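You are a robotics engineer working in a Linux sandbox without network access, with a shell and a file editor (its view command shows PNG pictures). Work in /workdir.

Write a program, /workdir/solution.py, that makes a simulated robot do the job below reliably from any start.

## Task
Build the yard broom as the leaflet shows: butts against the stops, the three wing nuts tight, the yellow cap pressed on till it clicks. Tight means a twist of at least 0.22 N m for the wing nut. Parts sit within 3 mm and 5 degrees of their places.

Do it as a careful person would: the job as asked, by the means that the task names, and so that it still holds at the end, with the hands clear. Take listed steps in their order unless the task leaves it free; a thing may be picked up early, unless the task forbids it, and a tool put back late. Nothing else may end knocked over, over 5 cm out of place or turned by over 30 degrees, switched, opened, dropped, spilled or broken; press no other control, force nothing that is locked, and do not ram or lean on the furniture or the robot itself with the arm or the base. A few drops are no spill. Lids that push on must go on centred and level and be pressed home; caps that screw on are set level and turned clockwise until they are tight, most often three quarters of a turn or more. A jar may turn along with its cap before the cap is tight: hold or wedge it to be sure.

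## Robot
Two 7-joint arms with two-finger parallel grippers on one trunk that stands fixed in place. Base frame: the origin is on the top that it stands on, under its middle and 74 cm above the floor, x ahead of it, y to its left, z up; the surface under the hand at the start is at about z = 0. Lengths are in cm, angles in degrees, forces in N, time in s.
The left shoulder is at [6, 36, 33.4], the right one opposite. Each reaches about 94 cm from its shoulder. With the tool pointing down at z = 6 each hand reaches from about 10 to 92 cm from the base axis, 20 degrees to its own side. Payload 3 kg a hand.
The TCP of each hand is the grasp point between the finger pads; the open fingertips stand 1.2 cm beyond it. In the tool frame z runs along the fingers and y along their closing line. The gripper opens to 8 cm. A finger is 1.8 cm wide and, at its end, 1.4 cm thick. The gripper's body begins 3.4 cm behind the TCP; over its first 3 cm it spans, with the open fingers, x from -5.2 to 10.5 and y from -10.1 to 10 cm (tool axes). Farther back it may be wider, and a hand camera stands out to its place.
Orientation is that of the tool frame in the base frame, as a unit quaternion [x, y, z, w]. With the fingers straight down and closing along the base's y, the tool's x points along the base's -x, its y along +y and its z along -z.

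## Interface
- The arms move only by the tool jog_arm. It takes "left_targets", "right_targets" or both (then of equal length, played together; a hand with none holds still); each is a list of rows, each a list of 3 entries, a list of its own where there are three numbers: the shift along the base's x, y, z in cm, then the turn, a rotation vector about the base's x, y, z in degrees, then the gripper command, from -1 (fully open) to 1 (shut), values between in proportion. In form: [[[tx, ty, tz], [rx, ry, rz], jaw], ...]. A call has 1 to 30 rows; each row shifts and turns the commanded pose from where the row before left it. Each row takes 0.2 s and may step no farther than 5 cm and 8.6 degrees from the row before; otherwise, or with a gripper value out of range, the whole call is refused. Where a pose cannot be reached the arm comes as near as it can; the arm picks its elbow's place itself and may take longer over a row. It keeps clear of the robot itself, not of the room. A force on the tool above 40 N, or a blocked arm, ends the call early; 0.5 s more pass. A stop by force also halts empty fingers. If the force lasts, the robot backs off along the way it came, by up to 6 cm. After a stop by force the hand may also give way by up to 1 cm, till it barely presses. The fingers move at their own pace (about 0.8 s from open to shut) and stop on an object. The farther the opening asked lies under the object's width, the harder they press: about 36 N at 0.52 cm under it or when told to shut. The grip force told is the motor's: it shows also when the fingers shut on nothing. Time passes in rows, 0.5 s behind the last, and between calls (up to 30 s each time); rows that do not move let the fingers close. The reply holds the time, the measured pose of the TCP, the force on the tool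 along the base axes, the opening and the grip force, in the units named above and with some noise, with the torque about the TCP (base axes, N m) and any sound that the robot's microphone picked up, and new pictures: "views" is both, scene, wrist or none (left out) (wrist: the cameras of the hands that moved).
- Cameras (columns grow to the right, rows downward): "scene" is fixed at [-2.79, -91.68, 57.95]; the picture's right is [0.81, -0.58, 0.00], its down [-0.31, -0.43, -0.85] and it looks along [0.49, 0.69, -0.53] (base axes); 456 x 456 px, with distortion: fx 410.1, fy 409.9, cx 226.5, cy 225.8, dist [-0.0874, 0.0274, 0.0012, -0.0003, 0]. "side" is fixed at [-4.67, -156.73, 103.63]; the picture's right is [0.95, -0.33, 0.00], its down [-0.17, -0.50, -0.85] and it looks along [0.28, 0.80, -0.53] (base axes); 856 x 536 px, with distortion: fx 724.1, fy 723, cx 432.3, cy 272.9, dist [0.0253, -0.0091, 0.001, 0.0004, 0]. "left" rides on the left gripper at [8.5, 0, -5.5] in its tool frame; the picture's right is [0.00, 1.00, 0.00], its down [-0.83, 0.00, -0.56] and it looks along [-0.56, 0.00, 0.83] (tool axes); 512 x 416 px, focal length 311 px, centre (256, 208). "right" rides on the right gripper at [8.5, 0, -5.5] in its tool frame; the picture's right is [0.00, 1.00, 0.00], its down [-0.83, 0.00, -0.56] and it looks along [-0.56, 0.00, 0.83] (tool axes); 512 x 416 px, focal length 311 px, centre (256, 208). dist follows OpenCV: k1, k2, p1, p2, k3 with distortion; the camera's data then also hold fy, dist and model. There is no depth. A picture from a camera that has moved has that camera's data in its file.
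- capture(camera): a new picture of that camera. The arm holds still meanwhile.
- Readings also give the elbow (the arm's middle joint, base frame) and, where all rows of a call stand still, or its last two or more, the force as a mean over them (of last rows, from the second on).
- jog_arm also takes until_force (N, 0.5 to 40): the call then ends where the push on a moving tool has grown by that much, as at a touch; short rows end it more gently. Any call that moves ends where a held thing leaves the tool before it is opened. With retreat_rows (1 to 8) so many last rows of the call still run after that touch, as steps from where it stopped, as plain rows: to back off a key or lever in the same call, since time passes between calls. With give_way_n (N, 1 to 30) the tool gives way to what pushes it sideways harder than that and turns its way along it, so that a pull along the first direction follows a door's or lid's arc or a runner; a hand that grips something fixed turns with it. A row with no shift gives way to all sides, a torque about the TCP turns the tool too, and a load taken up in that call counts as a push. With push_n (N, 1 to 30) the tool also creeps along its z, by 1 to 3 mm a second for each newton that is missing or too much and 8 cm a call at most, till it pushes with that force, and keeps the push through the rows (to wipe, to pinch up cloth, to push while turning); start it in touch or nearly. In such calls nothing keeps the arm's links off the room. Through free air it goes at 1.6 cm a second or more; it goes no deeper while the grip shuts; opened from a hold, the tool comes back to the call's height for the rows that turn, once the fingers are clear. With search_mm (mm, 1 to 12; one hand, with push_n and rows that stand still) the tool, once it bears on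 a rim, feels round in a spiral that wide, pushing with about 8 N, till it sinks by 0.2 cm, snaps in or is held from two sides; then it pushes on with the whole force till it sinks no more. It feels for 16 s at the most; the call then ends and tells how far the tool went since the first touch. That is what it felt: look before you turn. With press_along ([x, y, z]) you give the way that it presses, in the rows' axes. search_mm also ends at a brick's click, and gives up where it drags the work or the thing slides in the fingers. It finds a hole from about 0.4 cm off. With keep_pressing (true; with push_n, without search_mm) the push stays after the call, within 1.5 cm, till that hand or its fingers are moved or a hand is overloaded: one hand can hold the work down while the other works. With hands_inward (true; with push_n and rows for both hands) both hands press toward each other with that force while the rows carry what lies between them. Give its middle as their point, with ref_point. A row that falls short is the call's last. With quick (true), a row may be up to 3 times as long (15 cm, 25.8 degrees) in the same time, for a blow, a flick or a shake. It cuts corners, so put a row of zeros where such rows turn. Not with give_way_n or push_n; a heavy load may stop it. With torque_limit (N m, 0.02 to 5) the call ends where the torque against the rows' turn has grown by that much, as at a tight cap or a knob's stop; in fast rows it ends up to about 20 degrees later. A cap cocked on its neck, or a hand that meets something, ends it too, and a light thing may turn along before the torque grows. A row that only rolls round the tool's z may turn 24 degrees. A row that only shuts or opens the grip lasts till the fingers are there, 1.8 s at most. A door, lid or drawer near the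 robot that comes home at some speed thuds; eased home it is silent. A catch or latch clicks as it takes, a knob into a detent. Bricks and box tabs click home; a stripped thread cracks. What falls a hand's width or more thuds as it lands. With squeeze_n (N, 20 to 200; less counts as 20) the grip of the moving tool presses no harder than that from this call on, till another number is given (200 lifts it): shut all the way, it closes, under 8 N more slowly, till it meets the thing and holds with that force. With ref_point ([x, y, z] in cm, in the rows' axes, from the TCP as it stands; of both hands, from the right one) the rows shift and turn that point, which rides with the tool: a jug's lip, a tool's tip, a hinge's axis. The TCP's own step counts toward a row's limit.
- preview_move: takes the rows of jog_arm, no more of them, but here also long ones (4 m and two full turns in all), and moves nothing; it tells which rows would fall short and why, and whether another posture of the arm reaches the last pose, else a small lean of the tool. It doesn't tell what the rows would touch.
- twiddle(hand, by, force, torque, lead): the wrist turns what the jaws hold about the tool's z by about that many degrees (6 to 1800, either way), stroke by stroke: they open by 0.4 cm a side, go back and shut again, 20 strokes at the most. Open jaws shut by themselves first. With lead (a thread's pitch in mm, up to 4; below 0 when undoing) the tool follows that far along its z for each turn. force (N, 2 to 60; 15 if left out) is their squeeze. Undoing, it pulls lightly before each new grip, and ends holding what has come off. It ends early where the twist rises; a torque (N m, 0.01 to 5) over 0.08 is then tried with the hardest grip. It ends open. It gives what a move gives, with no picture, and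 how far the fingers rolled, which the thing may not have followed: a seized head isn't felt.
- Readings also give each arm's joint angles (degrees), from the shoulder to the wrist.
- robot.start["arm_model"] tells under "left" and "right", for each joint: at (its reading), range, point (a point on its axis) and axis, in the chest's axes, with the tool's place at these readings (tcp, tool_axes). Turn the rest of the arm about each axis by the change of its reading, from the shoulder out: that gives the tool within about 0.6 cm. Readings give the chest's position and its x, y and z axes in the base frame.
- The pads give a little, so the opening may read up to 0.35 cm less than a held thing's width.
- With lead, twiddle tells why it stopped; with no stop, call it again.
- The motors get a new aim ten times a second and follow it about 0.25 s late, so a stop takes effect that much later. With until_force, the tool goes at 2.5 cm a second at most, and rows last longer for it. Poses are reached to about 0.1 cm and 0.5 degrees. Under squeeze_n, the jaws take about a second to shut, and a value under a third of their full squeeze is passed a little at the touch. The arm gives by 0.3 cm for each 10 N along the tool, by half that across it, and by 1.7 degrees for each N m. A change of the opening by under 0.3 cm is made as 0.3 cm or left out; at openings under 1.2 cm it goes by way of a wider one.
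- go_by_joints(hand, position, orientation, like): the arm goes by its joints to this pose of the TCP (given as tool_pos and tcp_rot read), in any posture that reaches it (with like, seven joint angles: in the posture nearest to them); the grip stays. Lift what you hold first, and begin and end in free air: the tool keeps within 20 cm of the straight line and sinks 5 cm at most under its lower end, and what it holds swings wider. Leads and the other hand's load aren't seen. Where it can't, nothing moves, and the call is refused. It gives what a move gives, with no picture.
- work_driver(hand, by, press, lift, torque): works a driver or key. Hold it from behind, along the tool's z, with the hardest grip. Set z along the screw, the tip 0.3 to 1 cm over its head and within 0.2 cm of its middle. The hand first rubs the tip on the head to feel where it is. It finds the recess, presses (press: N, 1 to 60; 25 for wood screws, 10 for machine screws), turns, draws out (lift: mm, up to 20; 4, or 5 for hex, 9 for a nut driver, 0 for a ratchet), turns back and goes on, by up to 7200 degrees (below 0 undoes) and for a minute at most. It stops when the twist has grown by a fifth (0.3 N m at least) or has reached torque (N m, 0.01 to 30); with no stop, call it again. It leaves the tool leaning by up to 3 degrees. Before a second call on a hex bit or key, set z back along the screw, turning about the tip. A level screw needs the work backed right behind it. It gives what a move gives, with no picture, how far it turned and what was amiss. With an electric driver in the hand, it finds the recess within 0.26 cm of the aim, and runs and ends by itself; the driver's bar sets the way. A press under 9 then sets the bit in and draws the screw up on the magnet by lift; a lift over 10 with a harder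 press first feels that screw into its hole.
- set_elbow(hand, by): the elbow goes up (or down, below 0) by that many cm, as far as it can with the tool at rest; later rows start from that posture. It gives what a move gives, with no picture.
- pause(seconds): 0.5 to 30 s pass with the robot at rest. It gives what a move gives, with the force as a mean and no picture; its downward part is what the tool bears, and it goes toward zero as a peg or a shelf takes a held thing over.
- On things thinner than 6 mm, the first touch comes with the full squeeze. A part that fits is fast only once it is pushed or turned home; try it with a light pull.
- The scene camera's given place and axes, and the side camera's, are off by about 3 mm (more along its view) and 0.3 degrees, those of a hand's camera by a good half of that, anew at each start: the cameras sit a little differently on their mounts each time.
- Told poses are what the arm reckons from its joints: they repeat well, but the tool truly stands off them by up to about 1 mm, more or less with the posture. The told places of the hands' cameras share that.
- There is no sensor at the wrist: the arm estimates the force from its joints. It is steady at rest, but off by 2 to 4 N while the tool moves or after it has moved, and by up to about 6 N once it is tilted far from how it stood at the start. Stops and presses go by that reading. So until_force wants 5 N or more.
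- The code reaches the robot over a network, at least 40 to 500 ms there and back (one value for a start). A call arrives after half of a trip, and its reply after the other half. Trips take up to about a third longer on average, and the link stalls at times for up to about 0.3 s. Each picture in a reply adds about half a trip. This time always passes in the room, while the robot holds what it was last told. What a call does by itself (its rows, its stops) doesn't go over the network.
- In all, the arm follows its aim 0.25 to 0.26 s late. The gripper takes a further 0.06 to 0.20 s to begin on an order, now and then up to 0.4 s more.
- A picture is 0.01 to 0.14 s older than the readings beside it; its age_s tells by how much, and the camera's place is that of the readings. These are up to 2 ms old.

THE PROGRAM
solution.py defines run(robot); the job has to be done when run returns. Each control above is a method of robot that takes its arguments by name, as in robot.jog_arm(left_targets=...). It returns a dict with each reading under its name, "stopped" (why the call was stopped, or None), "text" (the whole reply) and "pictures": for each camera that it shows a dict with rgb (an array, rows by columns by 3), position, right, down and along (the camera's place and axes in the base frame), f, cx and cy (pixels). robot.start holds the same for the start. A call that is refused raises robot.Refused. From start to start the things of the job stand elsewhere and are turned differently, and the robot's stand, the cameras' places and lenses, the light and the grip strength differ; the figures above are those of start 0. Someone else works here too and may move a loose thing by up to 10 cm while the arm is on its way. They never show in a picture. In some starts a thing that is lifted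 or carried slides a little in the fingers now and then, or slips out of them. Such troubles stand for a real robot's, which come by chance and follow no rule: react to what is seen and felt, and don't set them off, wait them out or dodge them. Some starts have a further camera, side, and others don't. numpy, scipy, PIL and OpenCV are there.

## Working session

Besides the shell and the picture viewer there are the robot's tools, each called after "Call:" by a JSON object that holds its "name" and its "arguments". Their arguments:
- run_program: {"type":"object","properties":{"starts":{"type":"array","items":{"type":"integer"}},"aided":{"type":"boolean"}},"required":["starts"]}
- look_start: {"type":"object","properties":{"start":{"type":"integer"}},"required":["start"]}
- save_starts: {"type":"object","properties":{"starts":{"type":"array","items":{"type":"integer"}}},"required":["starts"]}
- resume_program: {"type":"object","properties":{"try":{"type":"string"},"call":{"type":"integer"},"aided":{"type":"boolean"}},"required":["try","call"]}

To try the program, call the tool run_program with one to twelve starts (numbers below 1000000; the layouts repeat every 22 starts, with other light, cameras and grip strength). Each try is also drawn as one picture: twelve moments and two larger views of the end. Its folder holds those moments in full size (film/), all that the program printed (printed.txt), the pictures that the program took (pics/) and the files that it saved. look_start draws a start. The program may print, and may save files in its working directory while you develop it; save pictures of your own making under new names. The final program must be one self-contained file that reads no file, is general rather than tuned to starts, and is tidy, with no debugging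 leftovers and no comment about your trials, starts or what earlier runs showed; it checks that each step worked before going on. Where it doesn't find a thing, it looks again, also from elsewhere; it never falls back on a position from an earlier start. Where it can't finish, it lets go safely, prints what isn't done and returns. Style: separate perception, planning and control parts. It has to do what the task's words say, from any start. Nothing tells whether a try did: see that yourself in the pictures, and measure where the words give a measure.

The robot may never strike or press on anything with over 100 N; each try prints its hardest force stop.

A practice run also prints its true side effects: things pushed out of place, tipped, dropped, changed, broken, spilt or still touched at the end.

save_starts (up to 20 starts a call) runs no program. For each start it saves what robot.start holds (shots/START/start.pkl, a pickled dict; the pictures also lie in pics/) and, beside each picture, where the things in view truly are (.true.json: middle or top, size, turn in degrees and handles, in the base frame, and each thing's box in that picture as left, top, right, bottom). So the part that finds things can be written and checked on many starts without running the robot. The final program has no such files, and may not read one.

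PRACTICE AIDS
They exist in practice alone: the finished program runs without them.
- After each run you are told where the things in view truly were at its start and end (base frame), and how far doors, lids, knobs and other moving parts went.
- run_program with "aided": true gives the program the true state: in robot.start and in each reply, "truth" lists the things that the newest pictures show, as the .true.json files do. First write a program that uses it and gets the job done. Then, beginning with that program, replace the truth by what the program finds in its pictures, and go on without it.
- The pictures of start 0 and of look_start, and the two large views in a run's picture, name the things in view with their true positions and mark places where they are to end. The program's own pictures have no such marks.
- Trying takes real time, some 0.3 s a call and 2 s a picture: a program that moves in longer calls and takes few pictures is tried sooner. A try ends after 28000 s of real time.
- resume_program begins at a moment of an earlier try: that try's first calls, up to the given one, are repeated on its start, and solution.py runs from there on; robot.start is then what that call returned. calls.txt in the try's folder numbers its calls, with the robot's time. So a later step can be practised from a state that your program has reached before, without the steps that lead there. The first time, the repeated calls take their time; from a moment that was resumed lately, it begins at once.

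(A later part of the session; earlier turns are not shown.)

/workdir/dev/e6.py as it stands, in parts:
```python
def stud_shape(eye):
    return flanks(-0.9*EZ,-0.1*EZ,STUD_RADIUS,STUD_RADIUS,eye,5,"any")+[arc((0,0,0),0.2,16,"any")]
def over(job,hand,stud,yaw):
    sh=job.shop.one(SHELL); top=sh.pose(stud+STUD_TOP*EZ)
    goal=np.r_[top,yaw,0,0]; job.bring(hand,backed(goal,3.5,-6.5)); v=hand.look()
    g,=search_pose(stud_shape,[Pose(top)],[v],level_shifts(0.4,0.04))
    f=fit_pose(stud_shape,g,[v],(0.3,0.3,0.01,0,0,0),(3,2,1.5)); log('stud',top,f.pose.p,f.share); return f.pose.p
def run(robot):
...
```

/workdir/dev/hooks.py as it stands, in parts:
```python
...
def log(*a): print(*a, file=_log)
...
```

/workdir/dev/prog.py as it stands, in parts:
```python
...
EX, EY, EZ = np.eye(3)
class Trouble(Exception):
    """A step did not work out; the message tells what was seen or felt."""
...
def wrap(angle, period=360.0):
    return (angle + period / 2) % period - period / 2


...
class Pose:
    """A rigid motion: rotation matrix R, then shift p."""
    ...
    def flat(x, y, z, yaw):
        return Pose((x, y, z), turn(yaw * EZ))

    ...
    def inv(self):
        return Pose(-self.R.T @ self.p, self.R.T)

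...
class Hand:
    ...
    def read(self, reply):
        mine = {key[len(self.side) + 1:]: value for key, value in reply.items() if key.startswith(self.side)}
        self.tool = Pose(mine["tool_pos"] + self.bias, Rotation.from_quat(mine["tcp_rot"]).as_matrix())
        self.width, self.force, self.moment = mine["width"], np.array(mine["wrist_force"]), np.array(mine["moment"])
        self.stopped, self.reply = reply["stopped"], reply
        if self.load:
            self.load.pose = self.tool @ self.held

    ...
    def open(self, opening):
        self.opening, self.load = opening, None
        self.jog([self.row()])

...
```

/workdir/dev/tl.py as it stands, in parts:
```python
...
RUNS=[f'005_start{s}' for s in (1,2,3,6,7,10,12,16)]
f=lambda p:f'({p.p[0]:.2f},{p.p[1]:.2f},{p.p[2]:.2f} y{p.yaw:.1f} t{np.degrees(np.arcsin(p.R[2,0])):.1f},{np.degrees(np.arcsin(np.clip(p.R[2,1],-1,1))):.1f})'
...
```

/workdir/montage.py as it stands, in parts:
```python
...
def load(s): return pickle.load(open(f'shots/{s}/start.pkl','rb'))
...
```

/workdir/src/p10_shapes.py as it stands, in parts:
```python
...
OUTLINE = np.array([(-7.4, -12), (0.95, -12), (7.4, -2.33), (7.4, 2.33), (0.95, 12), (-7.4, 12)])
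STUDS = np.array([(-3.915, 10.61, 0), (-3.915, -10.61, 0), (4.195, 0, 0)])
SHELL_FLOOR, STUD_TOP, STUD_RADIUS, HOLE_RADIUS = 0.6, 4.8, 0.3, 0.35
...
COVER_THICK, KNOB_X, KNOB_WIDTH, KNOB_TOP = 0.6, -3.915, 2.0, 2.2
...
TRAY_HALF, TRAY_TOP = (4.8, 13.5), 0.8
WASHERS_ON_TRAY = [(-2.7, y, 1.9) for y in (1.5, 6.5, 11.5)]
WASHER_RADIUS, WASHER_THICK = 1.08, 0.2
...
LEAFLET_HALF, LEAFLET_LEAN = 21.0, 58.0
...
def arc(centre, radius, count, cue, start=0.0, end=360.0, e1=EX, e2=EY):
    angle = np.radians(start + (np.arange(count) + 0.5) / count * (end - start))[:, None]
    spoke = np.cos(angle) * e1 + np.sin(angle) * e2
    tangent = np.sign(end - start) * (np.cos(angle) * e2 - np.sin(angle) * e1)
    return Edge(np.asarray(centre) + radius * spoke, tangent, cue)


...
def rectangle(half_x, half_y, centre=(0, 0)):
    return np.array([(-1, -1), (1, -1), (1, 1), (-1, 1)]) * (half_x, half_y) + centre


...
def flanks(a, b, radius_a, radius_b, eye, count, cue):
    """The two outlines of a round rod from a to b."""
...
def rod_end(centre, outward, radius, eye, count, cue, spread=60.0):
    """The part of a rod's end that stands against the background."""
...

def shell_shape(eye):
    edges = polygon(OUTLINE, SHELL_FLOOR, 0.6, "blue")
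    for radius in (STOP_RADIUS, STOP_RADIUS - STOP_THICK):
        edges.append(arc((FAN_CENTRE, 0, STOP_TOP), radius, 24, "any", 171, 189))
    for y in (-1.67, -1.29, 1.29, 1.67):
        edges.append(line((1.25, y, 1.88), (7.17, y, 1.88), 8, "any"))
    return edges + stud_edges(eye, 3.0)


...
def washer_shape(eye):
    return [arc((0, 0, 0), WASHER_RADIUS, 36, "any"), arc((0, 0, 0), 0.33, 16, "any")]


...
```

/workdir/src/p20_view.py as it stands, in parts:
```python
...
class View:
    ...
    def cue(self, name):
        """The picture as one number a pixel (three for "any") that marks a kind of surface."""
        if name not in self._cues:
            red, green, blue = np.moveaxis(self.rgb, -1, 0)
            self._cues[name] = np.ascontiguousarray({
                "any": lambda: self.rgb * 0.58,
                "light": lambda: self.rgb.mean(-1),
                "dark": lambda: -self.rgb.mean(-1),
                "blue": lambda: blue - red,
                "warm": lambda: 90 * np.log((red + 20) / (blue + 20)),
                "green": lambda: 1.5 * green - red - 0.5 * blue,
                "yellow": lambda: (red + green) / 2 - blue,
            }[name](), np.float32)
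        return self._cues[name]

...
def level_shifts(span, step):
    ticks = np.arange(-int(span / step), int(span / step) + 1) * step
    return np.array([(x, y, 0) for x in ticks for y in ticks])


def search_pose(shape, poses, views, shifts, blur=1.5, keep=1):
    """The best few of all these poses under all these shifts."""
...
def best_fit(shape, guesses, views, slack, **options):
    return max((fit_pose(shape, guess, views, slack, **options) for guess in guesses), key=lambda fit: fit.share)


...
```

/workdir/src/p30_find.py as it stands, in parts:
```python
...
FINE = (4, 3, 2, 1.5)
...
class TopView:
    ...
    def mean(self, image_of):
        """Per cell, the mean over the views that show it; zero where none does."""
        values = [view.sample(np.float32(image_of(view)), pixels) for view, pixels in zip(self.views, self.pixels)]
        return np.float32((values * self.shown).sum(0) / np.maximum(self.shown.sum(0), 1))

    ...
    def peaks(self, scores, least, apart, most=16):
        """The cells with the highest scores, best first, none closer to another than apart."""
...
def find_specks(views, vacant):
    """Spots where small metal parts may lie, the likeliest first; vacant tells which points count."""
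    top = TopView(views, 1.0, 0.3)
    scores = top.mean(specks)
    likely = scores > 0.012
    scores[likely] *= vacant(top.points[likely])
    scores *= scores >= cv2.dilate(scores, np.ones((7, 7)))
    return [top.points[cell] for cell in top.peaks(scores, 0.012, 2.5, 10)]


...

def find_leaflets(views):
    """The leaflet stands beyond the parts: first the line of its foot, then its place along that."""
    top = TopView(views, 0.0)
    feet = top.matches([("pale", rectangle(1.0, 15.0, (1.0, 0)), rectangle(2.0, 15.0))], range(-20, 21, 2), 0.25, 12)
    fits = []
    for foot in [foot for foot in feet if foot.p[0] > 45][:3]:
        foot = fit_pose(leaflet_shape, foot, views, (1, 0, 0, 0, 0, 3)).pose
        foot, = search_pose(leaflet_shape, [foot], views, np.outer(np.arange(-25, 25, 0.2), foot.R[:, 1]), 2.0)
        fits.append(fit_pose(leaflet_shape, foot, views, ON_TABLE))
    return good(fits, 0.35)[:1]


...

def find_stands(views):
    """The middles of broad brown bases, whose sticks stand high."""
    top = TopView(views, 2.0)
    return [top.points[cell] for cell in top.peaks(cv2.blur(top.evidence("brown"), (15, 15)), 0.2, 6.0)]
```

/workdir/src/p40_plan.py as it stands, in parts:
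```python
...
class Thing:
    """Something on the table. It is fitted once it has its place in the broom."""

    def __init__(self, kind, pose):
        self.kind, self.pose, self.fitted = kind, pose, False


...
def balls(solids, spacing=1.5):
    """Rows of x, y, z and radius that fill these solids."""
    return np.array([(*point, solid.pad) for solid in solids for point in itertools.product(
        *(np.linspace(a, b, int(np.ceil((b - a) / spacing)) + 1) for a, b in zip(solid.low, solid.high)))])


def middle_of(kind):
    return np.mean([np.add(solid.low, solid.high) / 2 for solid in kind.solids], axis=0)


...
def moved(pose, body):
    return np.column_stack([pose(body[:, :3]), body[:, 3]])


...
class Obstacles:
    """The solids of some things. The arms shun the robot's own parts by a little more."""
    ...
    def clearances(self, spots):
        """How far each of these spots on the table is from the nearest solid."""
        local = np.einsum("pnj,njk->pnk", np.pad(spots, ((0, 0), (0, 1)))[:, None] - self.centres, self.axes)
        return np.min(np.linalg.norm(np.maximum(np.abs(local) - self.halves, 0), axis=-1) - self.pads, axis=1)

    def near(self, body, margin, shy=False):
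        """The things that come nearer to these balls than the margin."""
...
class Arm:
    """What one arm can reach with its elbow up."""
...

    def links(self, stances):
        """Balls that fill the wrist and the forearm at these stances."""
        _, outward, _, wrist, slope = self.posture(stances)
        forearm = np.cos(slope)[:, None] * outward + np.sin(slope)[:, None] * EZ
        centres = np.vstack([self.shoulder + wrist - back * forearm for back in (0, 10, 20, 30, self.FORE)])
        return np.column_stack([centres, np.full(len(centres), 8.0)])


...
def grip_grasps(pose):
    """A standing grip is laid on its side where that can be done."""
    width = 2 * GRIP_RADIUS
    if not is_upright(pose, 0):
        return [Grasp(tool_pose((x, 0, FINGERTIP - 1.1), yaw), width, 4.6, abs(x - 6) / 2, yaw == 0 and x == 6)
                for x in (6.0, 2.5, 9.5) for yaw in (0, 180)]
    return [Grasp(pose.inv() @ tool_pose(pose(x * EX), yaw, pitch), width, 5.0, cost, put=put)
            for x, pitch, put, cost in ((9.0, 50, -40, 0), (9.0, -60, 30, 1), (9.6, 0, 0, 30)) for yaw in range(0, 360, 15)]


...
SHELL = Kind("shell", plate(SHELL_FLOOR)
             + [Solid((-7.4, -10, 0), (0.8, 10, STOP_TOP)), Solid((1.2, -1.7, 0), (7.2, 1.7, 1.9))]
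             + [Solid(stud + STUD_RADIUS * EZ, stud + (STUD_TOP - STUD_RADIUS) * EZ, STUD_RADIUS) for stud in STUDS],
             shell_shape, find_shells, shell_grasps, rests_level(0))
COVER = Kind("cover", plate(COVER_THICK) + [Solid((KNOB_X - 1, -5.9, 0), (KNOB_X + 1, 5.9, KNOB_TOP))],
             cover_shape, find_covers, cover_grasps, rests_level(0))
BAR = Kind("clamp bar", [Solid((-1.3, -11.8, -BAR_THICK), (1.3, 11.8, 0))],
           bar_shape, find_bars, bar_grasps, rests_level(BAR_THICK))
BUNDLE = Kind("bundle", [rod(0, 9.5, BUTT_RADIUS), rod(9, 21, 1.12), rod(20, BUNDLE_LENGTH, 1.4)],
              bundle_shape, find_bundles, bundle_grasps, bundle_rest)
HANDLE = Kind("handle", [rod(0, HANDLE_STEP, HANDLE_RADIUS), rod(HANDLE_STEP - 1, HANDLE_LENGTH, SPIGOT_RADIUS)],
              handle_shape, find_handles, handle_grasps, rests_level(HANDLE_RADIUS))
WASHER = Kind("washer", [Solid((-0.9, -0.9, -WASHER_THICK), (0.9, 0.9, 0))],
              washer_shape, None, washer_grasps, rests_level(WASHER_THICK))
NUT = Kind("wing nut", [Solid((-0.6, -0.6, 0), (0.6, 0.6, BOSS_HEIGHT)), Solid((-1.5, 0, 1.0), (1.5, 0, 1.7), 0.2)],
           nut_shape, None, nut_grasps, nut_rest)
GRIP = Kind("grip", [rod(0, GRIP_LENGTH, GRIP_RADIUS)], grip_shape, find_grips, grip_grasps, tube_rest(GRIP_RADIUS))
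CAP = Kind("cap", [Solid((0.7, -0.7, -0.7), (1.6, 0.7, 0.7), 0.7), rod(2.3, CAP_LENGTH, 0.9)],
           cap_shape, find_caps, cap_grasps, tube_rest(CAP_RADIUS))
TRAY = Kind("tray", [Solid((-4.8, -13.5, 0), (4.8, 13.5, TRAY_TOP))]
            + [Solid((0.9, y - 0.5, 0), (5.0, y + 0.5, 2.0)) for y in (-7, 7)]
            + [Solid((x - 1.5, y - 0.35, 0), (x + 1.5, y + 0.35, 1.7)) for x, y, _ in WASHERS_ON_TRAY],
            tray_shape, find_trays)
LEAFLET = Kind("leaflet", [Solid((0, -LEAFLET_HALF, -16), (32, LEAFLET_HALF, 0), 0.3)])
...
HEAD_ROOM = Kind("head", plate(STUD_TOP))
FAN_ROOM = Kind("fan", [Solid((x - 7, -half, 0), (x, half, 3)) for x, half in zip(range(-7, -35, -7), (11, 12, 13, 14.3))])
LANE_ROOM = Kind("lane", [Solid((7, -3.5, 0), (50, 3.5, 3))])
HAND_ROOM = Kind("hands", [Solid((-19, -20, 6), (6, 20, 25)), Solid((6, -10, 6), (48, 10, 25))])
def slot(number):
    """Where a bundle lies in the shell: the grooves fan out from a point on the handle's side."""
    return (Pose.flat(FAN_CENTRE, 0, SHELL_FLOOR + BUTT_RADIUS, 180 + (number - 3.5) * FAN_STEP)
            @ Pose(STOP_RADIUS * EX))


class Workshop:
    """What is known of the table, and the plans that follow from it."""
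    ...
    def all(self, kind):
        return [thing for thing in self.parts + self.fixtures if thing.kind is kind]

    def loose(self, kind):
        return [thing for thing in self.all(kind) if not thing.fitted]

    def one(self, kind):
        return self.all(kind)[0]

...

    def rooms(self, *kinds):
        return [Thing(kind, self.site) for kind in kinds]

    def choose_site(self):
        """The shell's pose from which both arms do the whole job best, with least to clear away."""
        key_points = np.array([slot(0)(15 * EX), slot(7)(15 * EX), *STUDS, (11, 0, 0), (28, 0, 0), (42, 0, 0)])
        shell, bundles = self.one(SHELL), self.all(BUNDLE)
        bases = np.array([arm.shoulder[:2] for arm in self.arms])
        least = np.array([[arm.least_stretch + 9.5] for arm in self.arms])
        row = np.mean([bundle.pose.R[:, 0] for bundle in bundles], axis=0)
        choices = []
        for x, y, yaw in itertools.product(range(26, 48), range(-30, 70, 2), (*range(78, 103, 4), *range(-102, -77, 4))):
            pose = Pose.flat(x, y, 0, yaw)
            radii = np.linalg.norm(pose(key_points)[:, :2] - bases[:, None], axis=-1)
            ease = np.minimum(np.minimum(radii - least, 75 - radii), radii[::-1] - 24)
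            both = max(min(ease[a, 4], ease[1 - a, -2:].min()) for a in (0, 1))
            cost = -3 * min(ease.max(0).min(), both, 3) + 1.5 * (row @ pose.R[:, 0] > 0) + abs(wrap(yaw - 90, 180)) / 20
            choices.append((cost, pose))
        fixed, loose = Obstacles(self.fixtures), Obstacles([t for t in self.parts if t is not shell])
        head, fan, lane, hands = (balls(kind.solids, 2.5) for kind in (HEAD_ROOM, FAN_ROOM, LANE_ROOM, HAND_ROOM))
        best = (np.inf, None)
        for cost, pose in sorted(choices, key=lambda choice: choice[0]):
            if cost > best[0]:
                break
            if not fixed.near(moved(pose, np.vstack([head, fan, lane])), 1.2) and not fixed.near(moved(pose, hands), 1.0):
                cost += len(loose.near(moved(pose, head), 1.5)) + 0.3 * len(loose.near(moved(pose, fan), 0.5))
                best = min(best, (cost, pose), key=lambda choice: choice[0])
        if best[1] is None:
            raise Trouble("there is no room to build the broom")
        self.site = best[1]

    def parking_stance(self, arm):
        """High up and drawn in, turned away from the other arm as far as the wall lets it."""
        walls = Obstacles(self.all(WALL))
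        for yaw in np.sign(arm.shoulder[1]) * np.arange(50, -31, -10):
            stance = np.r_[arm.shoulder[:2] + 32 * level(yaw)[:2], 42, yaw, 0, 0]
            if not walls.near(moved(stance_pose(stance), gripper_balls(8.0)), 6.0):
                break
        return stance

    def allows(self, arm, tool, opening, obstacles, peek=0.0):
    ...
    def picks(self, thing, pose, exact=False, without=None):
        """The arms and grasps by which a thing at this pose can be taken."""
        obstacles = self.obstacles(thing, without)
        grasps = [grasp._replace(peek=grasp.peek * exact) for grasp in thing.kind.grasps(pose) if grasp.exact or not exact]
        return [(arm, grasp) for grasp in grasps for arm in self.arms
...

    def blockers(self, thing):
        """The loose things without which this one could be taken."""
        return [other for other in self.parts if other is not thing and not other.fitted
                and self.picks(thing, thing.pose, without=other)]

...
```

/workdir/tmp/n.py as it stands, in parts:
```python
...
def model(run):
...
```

View /workdir/tmp/m.png

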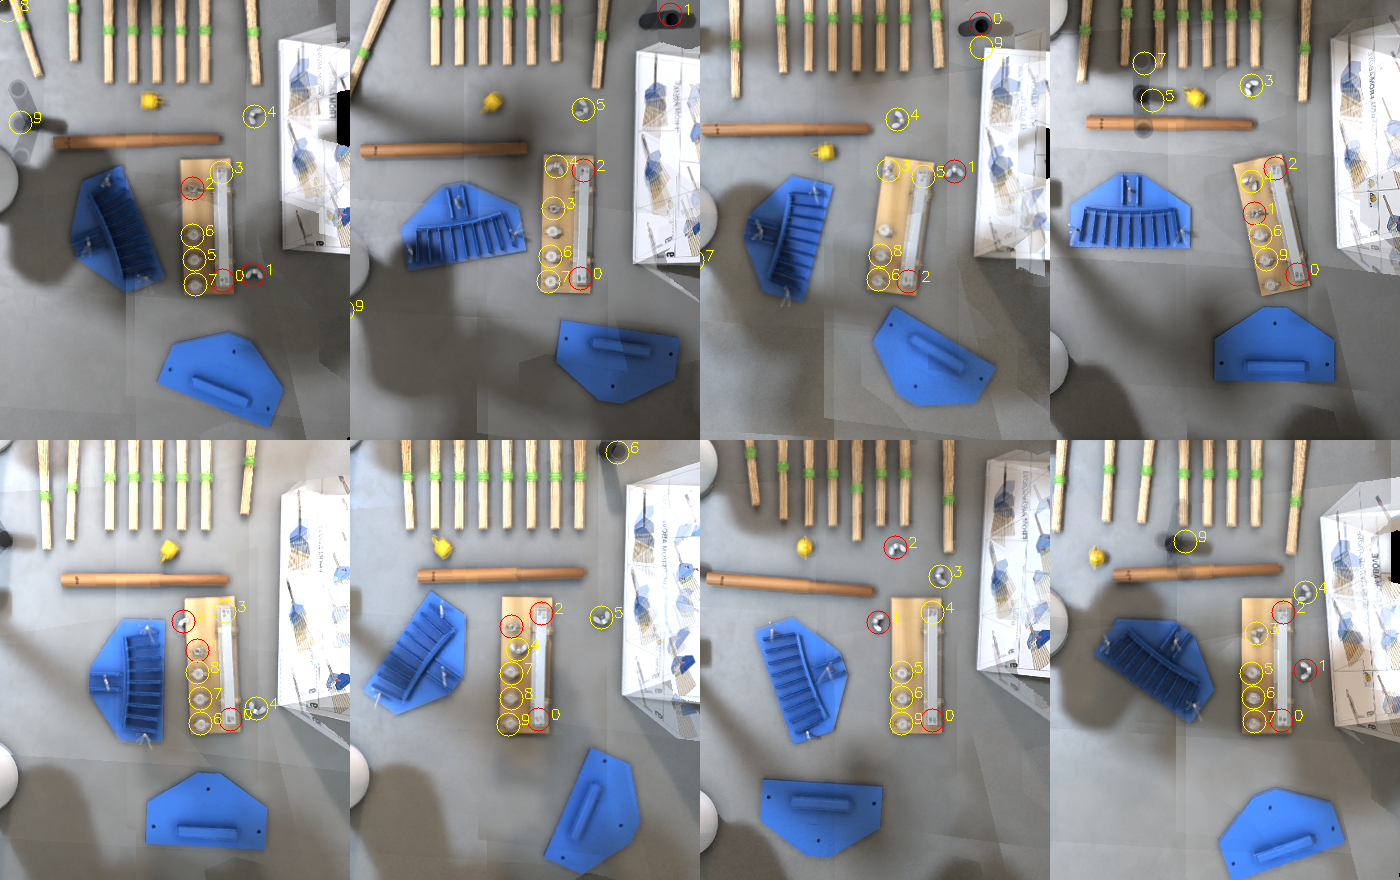

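```bash
cd /workdir && python3 - <<'E'
p='src/p10_shapes.py'; s=open(p).read()
s=s.replace('''def shell_shape(eye):''','''def stud_shape(eye):
    """The end of one stud, from its top, against the blue cover."""
    return (flanks(-1.1 * EZ, -0.1 * EZ, STUD_RADIUS, STUD_RADIUS, eye, 5, "grey")
            + [rod_end(-0.1 * EZ, EZ, STUD_RADIUS, eye, 12, "grey", 85)])


def shell_shape(eye):''')
s=s.replace('''    return [arc((0, 0, 0), WASHER_RADIUS, 36, "any"), arc((0, 0, 0), 0.33, 16, "any")]''','''    return [arc(-0.05 * EZ, WASHER_RADIUS, 36, "any"), arc((0, 0, 0), 0.33, 16, "any")]''')
open(p,'w').write(s)

p='src/p20_view.py'; s=open(p).read()
s=s.replace('''                "blue": lambda: blue - red,
''','''                "blue": lambda: blue - red,
                "grey": lambda: 90 * np.log((red + 20) / (blue + 20)),
''')
open(p,'w').write(s)

p='src/p30_find.py'; s=open(p).read()
s=s[:s.index('\n\ndef find_stands')]
s=s.replace('''def find_leaflets(views):''','''def fit_washer(spot, floor, views):
    """The best fit of a washer near this spot, on a floor of this height or on a rest of the tray."""
    poses = [Pose((*spot[:2], z)) for z in (floor + WASHER_THICK, WASHERS_ON_TRAY[0][2])]
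    return best_fit(washer_shape, search_pose(washer_shape, poses, views, level_shifts(1.3, 0.1)), views,
                    (0.3, 0.3, 0.02, 0, 0, 0), reaches=FINE)


def find_leaflets(views):''')
s=s.replace("return [top.points[cell] for cell in top.peaks(scores, 0.012, 2.5, 10)]","return [top.points[cell] for cell in top.peaks(scores, 0.012, 2.5, 8)]")
open(p,'w').write(s)

p='src/p40_plan.py'; s=open(p).read()
s=s.replace('''    """Something on the table. It is fitted once it has its place in the broom."""

    def __init__(self, kind, pose):
        self.kind, self.pose, self.fitted = kind, pose, False
''','''    """Something on the table. Once it is in the broom it has a seat: its pose in the shell's axes."""

    def __init__(self, kind, pose):
        self.kind, self.pose, self.seat, self.lost = kind, pose, None, False

    @property
    def middle(self):
        return self.pose(middle_of(self.kind))

    @property
    def body(self):
        return moved(self.pose, balls(self.kind.solids))
''')
s=s.replace('''        local = np.einsum("pnj,njk->pnk", np.pad(spots, ((0, 0), (0, 1)))[:, None] - self.centres, self.axes)''',
'''        points = np.column_stack([spots[:, :2], np.full(len(spots), 1.5)])
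        local = np.einsum("pnj,njk->pnk", points[:, None] - self.centres, self.axes)''')
s=s.replace('''            for x, pitch, put, cost in ((9.0, 50, -40, 0), (9.0, -60, 30, 1), (9.6, 0, 0, 30)) for yaw in range(0, 360, 15)]''',
'''            for x, pitch, put, cost in ((9.0, 40, -48, 0), (9.0, -55, 28, 1), (9.0, 26, -48, 2), (9.6, 0, 0, 30))
            for yaw in range(0, 360, 15)]''')
s=s.replace("washer_shape, None, washer_grasps","washer_shape, fit_washer, washer_grasps").replace("nut_shape, None, nut_grasps","nut_shape, fit_nut, nut_grasps")
s=s.replace('''    def links(self, stances):''','''    def comfort(self, points):
        """How far within its reach each of these points on the table lies, for a tool that points down."""
        own, other = (np.linalg.norm((points - self.shoulder * (1, side, 1))[..., :2], axis=-1) for side in (1, -1))
        return np.min([own - self.least_stretch - 9.5, 75.0 - own, other - 24.0], axis=0)

    def links(self, stances):''')
s=s.replace('''        return [thing for thing in self.all(kind) if not thing.fitted]
''','''        return [thing for thing in self.all(kind) if not thing.seat]

    def fitted(self, kind):
        return [thing for thing in self.all(kind) if thing.seat]
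''')
s=s.replace("if other is not thing and not other.fitted","if other is not thing and not other.seat")
old=s[s.index('    def rooms(self'):s.index('    def parking_stance')]
new='''    def rooms(self, *kinds):
        return [Thing(kind, self.site) for kind in kinds]

    def set_site(self, pose):
        """The shell is to lie here, or lies here with all that is fitted to it."""
        self.site = pose
        for thing in self.parts:
            if thing.seat:
                thing.pose = pose @ thing.seat

    def floor(self, spot):
        """The height of what a small thing at this spot would lie on."""
        tops = [0.0]
        for thing, outline, top in ((self.one(TRAY), rectangle(*TRAY_HALF), TRAY_TOP), (self.one(COVER), OUTLINE, COVER_THICK)):
            if cv2.pointPolygonTest(np.float32(outline), tuple(thing.pose.inv()(spot)[:2]), False) > 0:
                tops.append(thing.pose.p[2] + top)
        return max(tops)

    def vacant(self, points):
        """Which of these points lie on no known thing but the tray."""
        leaflet = self.one(LEAFLET)
        local = leaflet.pose.inv()(points * (1, 1, 0))
        known = Obstacles([t for t in self.parts + self.fixtures if not t.lost and t.kind not in (TRAY, LEAFLET)])
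        return (known.clearances(points) > 0.7) & ((local[:, 0] < -0.5) | (np.abs(local[:, 1]) > LEAFLET_HALF + 2))

    def is_new(self, kind, pose):
        """Whether a thing at this pose is none of those of its kind whose places are known."""
        return all(other.lost or np.linalg.norm(other.middle - pose(middle_of(kind))) > 1.5 for other in self.all(kind))

    def in_the_way(self, body, margin):
        return Obstacles([thing for thing in self.parts if not thing.seat]).near(body, margin)

    def site_costs(self, poses):
        """Per pose of the shell: how strained the arms are there, and how much must go by way of the table."""
        axes, origins = np.array([pose.R for pose in poses]), np.array([pose.p for pose in poses])

        def comfort(point):
            return np.array([arm.comfort(axes @ point + origins) for arm in self.arms])

        knob, fan = KNOB_X * EX, [slot(number)(15 * EX) for number in (0, 7)]
        errands = [(self.one(BAR).middle, knob, 3.0), (self.one(COVER).pose(knob), knob, 1.5),
                   (self.one(HANDLE).pose(11 * EX), 12 * EX, 0.5)]
        errands += [(bundle.pose(15 * EX), np.mean(fan, axis=0), 0.7) for bundle in self.all(BUNDLE)]
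        errands += [(washer.middle, stud, 4.0) for washer, stud in zip(self.all(WASHER), STUDS)]
        costs = sum(cost * np.all(np.minimum(comfort(place), [[arm.comfort(source)] for arm in self.arms]) < 0.5, axis=0)
                    for source, place, cost in errands)
        alone = np.min([comfort(place).max(0) for place in (*fan, *STUDS, 12 * EX)], axis=0)
        together = np.minimum(comfort(knob), np.minimum(comfort(27 * EX), comfort(42 * EX))[::-1]).max(0)
        return costs - 2 * np.minimum(alone, 3) - 2 * np.minimum(together, 3) + 50 * (np.minimum(alone, together) < 0)

    def choose_site(self):
        """The shell's pose from which both arms do the whole job best, with least to clear away."""
        yaws = [side * 90 + lean for side in (1, -1) for lean in range(-12, 13, 4)]
        poses = [Pose.flat(x, y, 0, yaw) for x, y, yaw in itertools.product(range(26, 50), range(-30, 70), yaws)]
        costs = self.site_costs(poses) + [abs(wrap(pose.yaw - 90, 180)) / 20 for pose in poses]
        fixed, shell = Obstacles(self.fixtures), self.one(SHELL)
        loose = Obstacles([thing for thing in self.parts if thing is not shell])
        head, fan, lane, hands = (balls(kind.solids, 2.5) for kind in (HEAD_ROOM, FAN_ROOM, LANE_ROOM, HAND_ROOM))
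        best = (np.inf, None)
        for number in np.argsort(costs):
            cost, pose = costs[number], poses[number]
            if cost > best[0]:
                break
            if not fixed.near(moved(pose, np.vstack([head, fan, lane])), 1.2) and not fixed.near(moved(pose, hands), 1.0):
                cost += len(loose.near(moved(pose, head), 1.5)) + 0.3 * len(loose.near(moved(pose, fan), 0.5))
                best = min(best, (cost, pose), key=lambda choice: choice[0])
        if best[1] is None:
            raise Trouble("there is no room to build the broom")
        self.set_site(best[1])

'''
s=s.replace(old,new)
open(p,'w').write(s)
E
python3 build.py && cat > tmp/p.py <<'E'
import sys; sys.path.insert(0,'/workdir/dev'); sys.path.insert(0,'/workdir/tmp')
from tl import *
from n import model
import os
def shop(run):
    fn=f'/workdir/tmp/shop_{run}.pkl'
    if not os.path.exists(fn):
        Vs,w=model(run); S=find_specks(Vs,w.vacant)
        pickle.dump(([(t.kind.name,t.pose.p,t.pose.R) for t in w.parts],[(t.kind.name,t.pose.p,t.pose.R) for t in w.fixtures],S),open(fn,'wb'))
    P,F,S=pickle.load(open(fn,'rb')); K={k.name:k for k in vars(prog).values() if isinstance(k,Kind)}
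    st=pickle.load(open(f'/workdir/shots/{run.split("start")[1]}/start.pkl','rb'))
    w=Workshop([Arm(s,st['arm_model'][s],st['chest position']) for s in('left','right')])
    w.parts=[Thing(K[n],Pose(p,R)) for n,p,R in P]; w.fixtures=[Thing(K[n],Pose(p,R)) for n,p,R in F]
    return w,S
if __name__=='__main__':
  for run in RUNS:
    w,S=shop(run); t=time.time(); w.choose_site()
    print(run,[tuple(np.round(s[:2]).tolist()) for s in S]); print('   site',f(w.site),w.site_costs([w.site]),'tray',f(w.one(TRAY).pose),round(time.time()-t,1),'shell',f(w.one(SHELL).pose))
    print('   picks',{k.name:[len(w.picks(t,t.pose)) for t in w.all(k)] for k in (SHELL,COVER,BAR,HANDLE,GRIP,CAP,BUNDLE,WASHER)})
E
python3 tmp/p.py
```

```text
005_start1 [(61.0, 55.0), (49.0, 38.0), (61.0, 23.0), (55.0, 58.0), (11.0, 2.0), (14.0, 25.0), (13.0, 32.0), (14.0, 18.0)]
   site (41.00,13.00,0.00 y90.0 t0.0,0.0) [-12.] tray (51.09,45.21,0.00 y-1.4 t0.0,0.0) 3.1 shell (31.49,47.07,0.02 y158.4 t0.0,0.0)
   picks {'shell': [0], 'cover': [6], 'clamp bar': [6], 'handle': [10], 'grip': [13], 'cap': [0], 'bundle': [10, 4, 13, 10, 10, 8, 10, 10], 'washer': [2, 2, 1]}
005_start2 [(74.0, -14.0), (51.0, 25.0), (51.0, 17.0), (57.0, 5.0), (57.0, 40.0), (57.0, 16.0), (9.0, -44.0), (8.0, 45.0)]
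   site (43.00,6.00,0.00 y90.0 t0.0,0.0) [-12.] tray (52.99,28.52,0.00 y1.4 t0.0,0.0) 3.1 shell (31.86,28.08,-0.00 y-100.0 t0.0,0.0)
   picks {'shell': [2], 'cover': [6], 'clamp bar': [6], 'handle': [10], 'grip': [24], 'cap': [4], 'bundle': [12, 8, 11, 11, 11, 6, 9, 10], 'washer': [2, 2, 2]}
005_start3 [(66.0, -3.0), (61.0, 27.0), (52.0, 49.0), (48.0, 27.0), (49.0, 16.0), (55.0, 28.0), (6.0, -27.0), (8.0, 45.0)]
   site (40.00,17.00,0.00 y94.0 t0.0,0.0) [-11.074] tray (49.59,37.58,-0.00 y7.7 t0.0,0.0) 2.9 shell (26.26,39.51,0.01 y-165.8 t0.0,0.0)
   picks {'shell': [1], 'cover': [6], 'clamp bar': [6], 'handle': [4], 'grip': [58], 'cap': [0], 'bundle': [7, 10, 10, 10, 10, 11, 18, 10], 'washer': [2, 2, 2]}
005_start6 [(51.0, 6.0), (50.0, -20.0), (50.0, -0.0), (61.0, 19.0), (6.0, 27.0), (30.0, -19.0), (29.0, -24.0), (85.0, 14.0)]
   site (34.00,1.00,0.00 y-82.0 t0.0,0.0) [-9.2] tray (53.89,8.25,0.01 y-12.2 t0.0,0.0) 2.5 shell (25.64,5.28,0.01 y-89.1 t0.0,0.0)
   picks {'shell': [2], 'cover': [6], 'clamp bar': [9], 'handle': [8], 'grip': [53], 'cap': [4], 'bundle': [9, 4, 0, 12, 9, 12, 6, 0], 'washer': [4, 4, 4]}
005_start7 [(49.0, 11.0), (47.0, 5.0), (61.0, 22.0), (84.0, 24.0), (6.0, -28.0), (7.0, -14.0), (57.0, 25.0), (12.0, -10.0)]
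   site (33.00,-2.00,0.00 y-78.0 t0.0,0.0) [-10.6] tray (52.06,13.70,-0.01 y-2.9 t0.0,0.0) 2.6 shell (35.05,16.84,-0.02 y-178.9 t0.0,0.0)
   picks {'shell': [4], 'cover': [6], 'clamp bar': [8], 'handle': [12], 'grip': [17], 'cap': [4], 'bundle': [6, 2, 12, 10, 12, 12, 13, 12], 'washer': [4, 4, 4]}
005_start10 [(42.0, 6.0), (64.0, -35.0), (43.0, 11.0), (60.0, 4.0), (63.0, -29.0), (6.0, -28.0), (49.0, 26.0), (6.0, 28.0)]
   site (38.00,-13.00,0.00 y102.0 t0.0,0.0) [-4.235] tray (44.70,14.00,-0.01 y1.2 t0.0,0.0) 4.4 shell (25.20,13.35,-0.01 y35.2 t0.0,0.0)
   picks {'shell': [4], 'cover': [6], 'clamp bar': [6], 'handle': [12], 'grip': [37], 'cap': [4], 'bundle': [4, 8, 7, 12, 10, 8, 12, 13], 'washer': [4, 4, 4]}
005_start12 [(46.0, -4.0), (49.0, -19.0), (1.0, -14.0), (58.0, -13.0), (58.0, 16.0), (2.0, -8.0), (6.0, 27.0), (8.0, -15.0)]
   site (34.00,1.00,0.00 y-82.0 t0.0,0.0) [-9.2] tray (53.04,4.58,-0.01 y0.0 t0.0,0.0) 2.5 shell (31.57,6.50,-0.00 y-19.1 t0.0,0.0)
   picks {'shell': [4], 'cover': [8], 'clamp bar': [6], 'handle': [10], 'grip': [7], 'cap': [52], 'bundle': [2, 6, 0, 12, 12, 12, 9, 9], 'washer': [4, 4, 4]}
005_start16 [(61.0, 46.0), (56.0, 57.0), (51.0, 38.0), (61.0, 30.0), (57.0, 34.0), (32.0, 19.0), (84.0, 59.0), (37.0, 20.0)]
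   site (43.00,15.00,0.00 y94.0 t0.0,0.0) [-12.] tray (52.83,44.55,-0.00 y0.0 t0.0,0.0) 3.3 shell (32.32,43.20,-0.00 y-54.4 t0.0,0.0)
   picks {'shell': [0], 'cover': [2], 'clamp bar': [6], 'handle': [4], 'grip': [70], 'cap': [6], 'bundle': [10, 10, 10, 7, 14, 10, 5, 8], 'washer': [2, 2, 1]}
```

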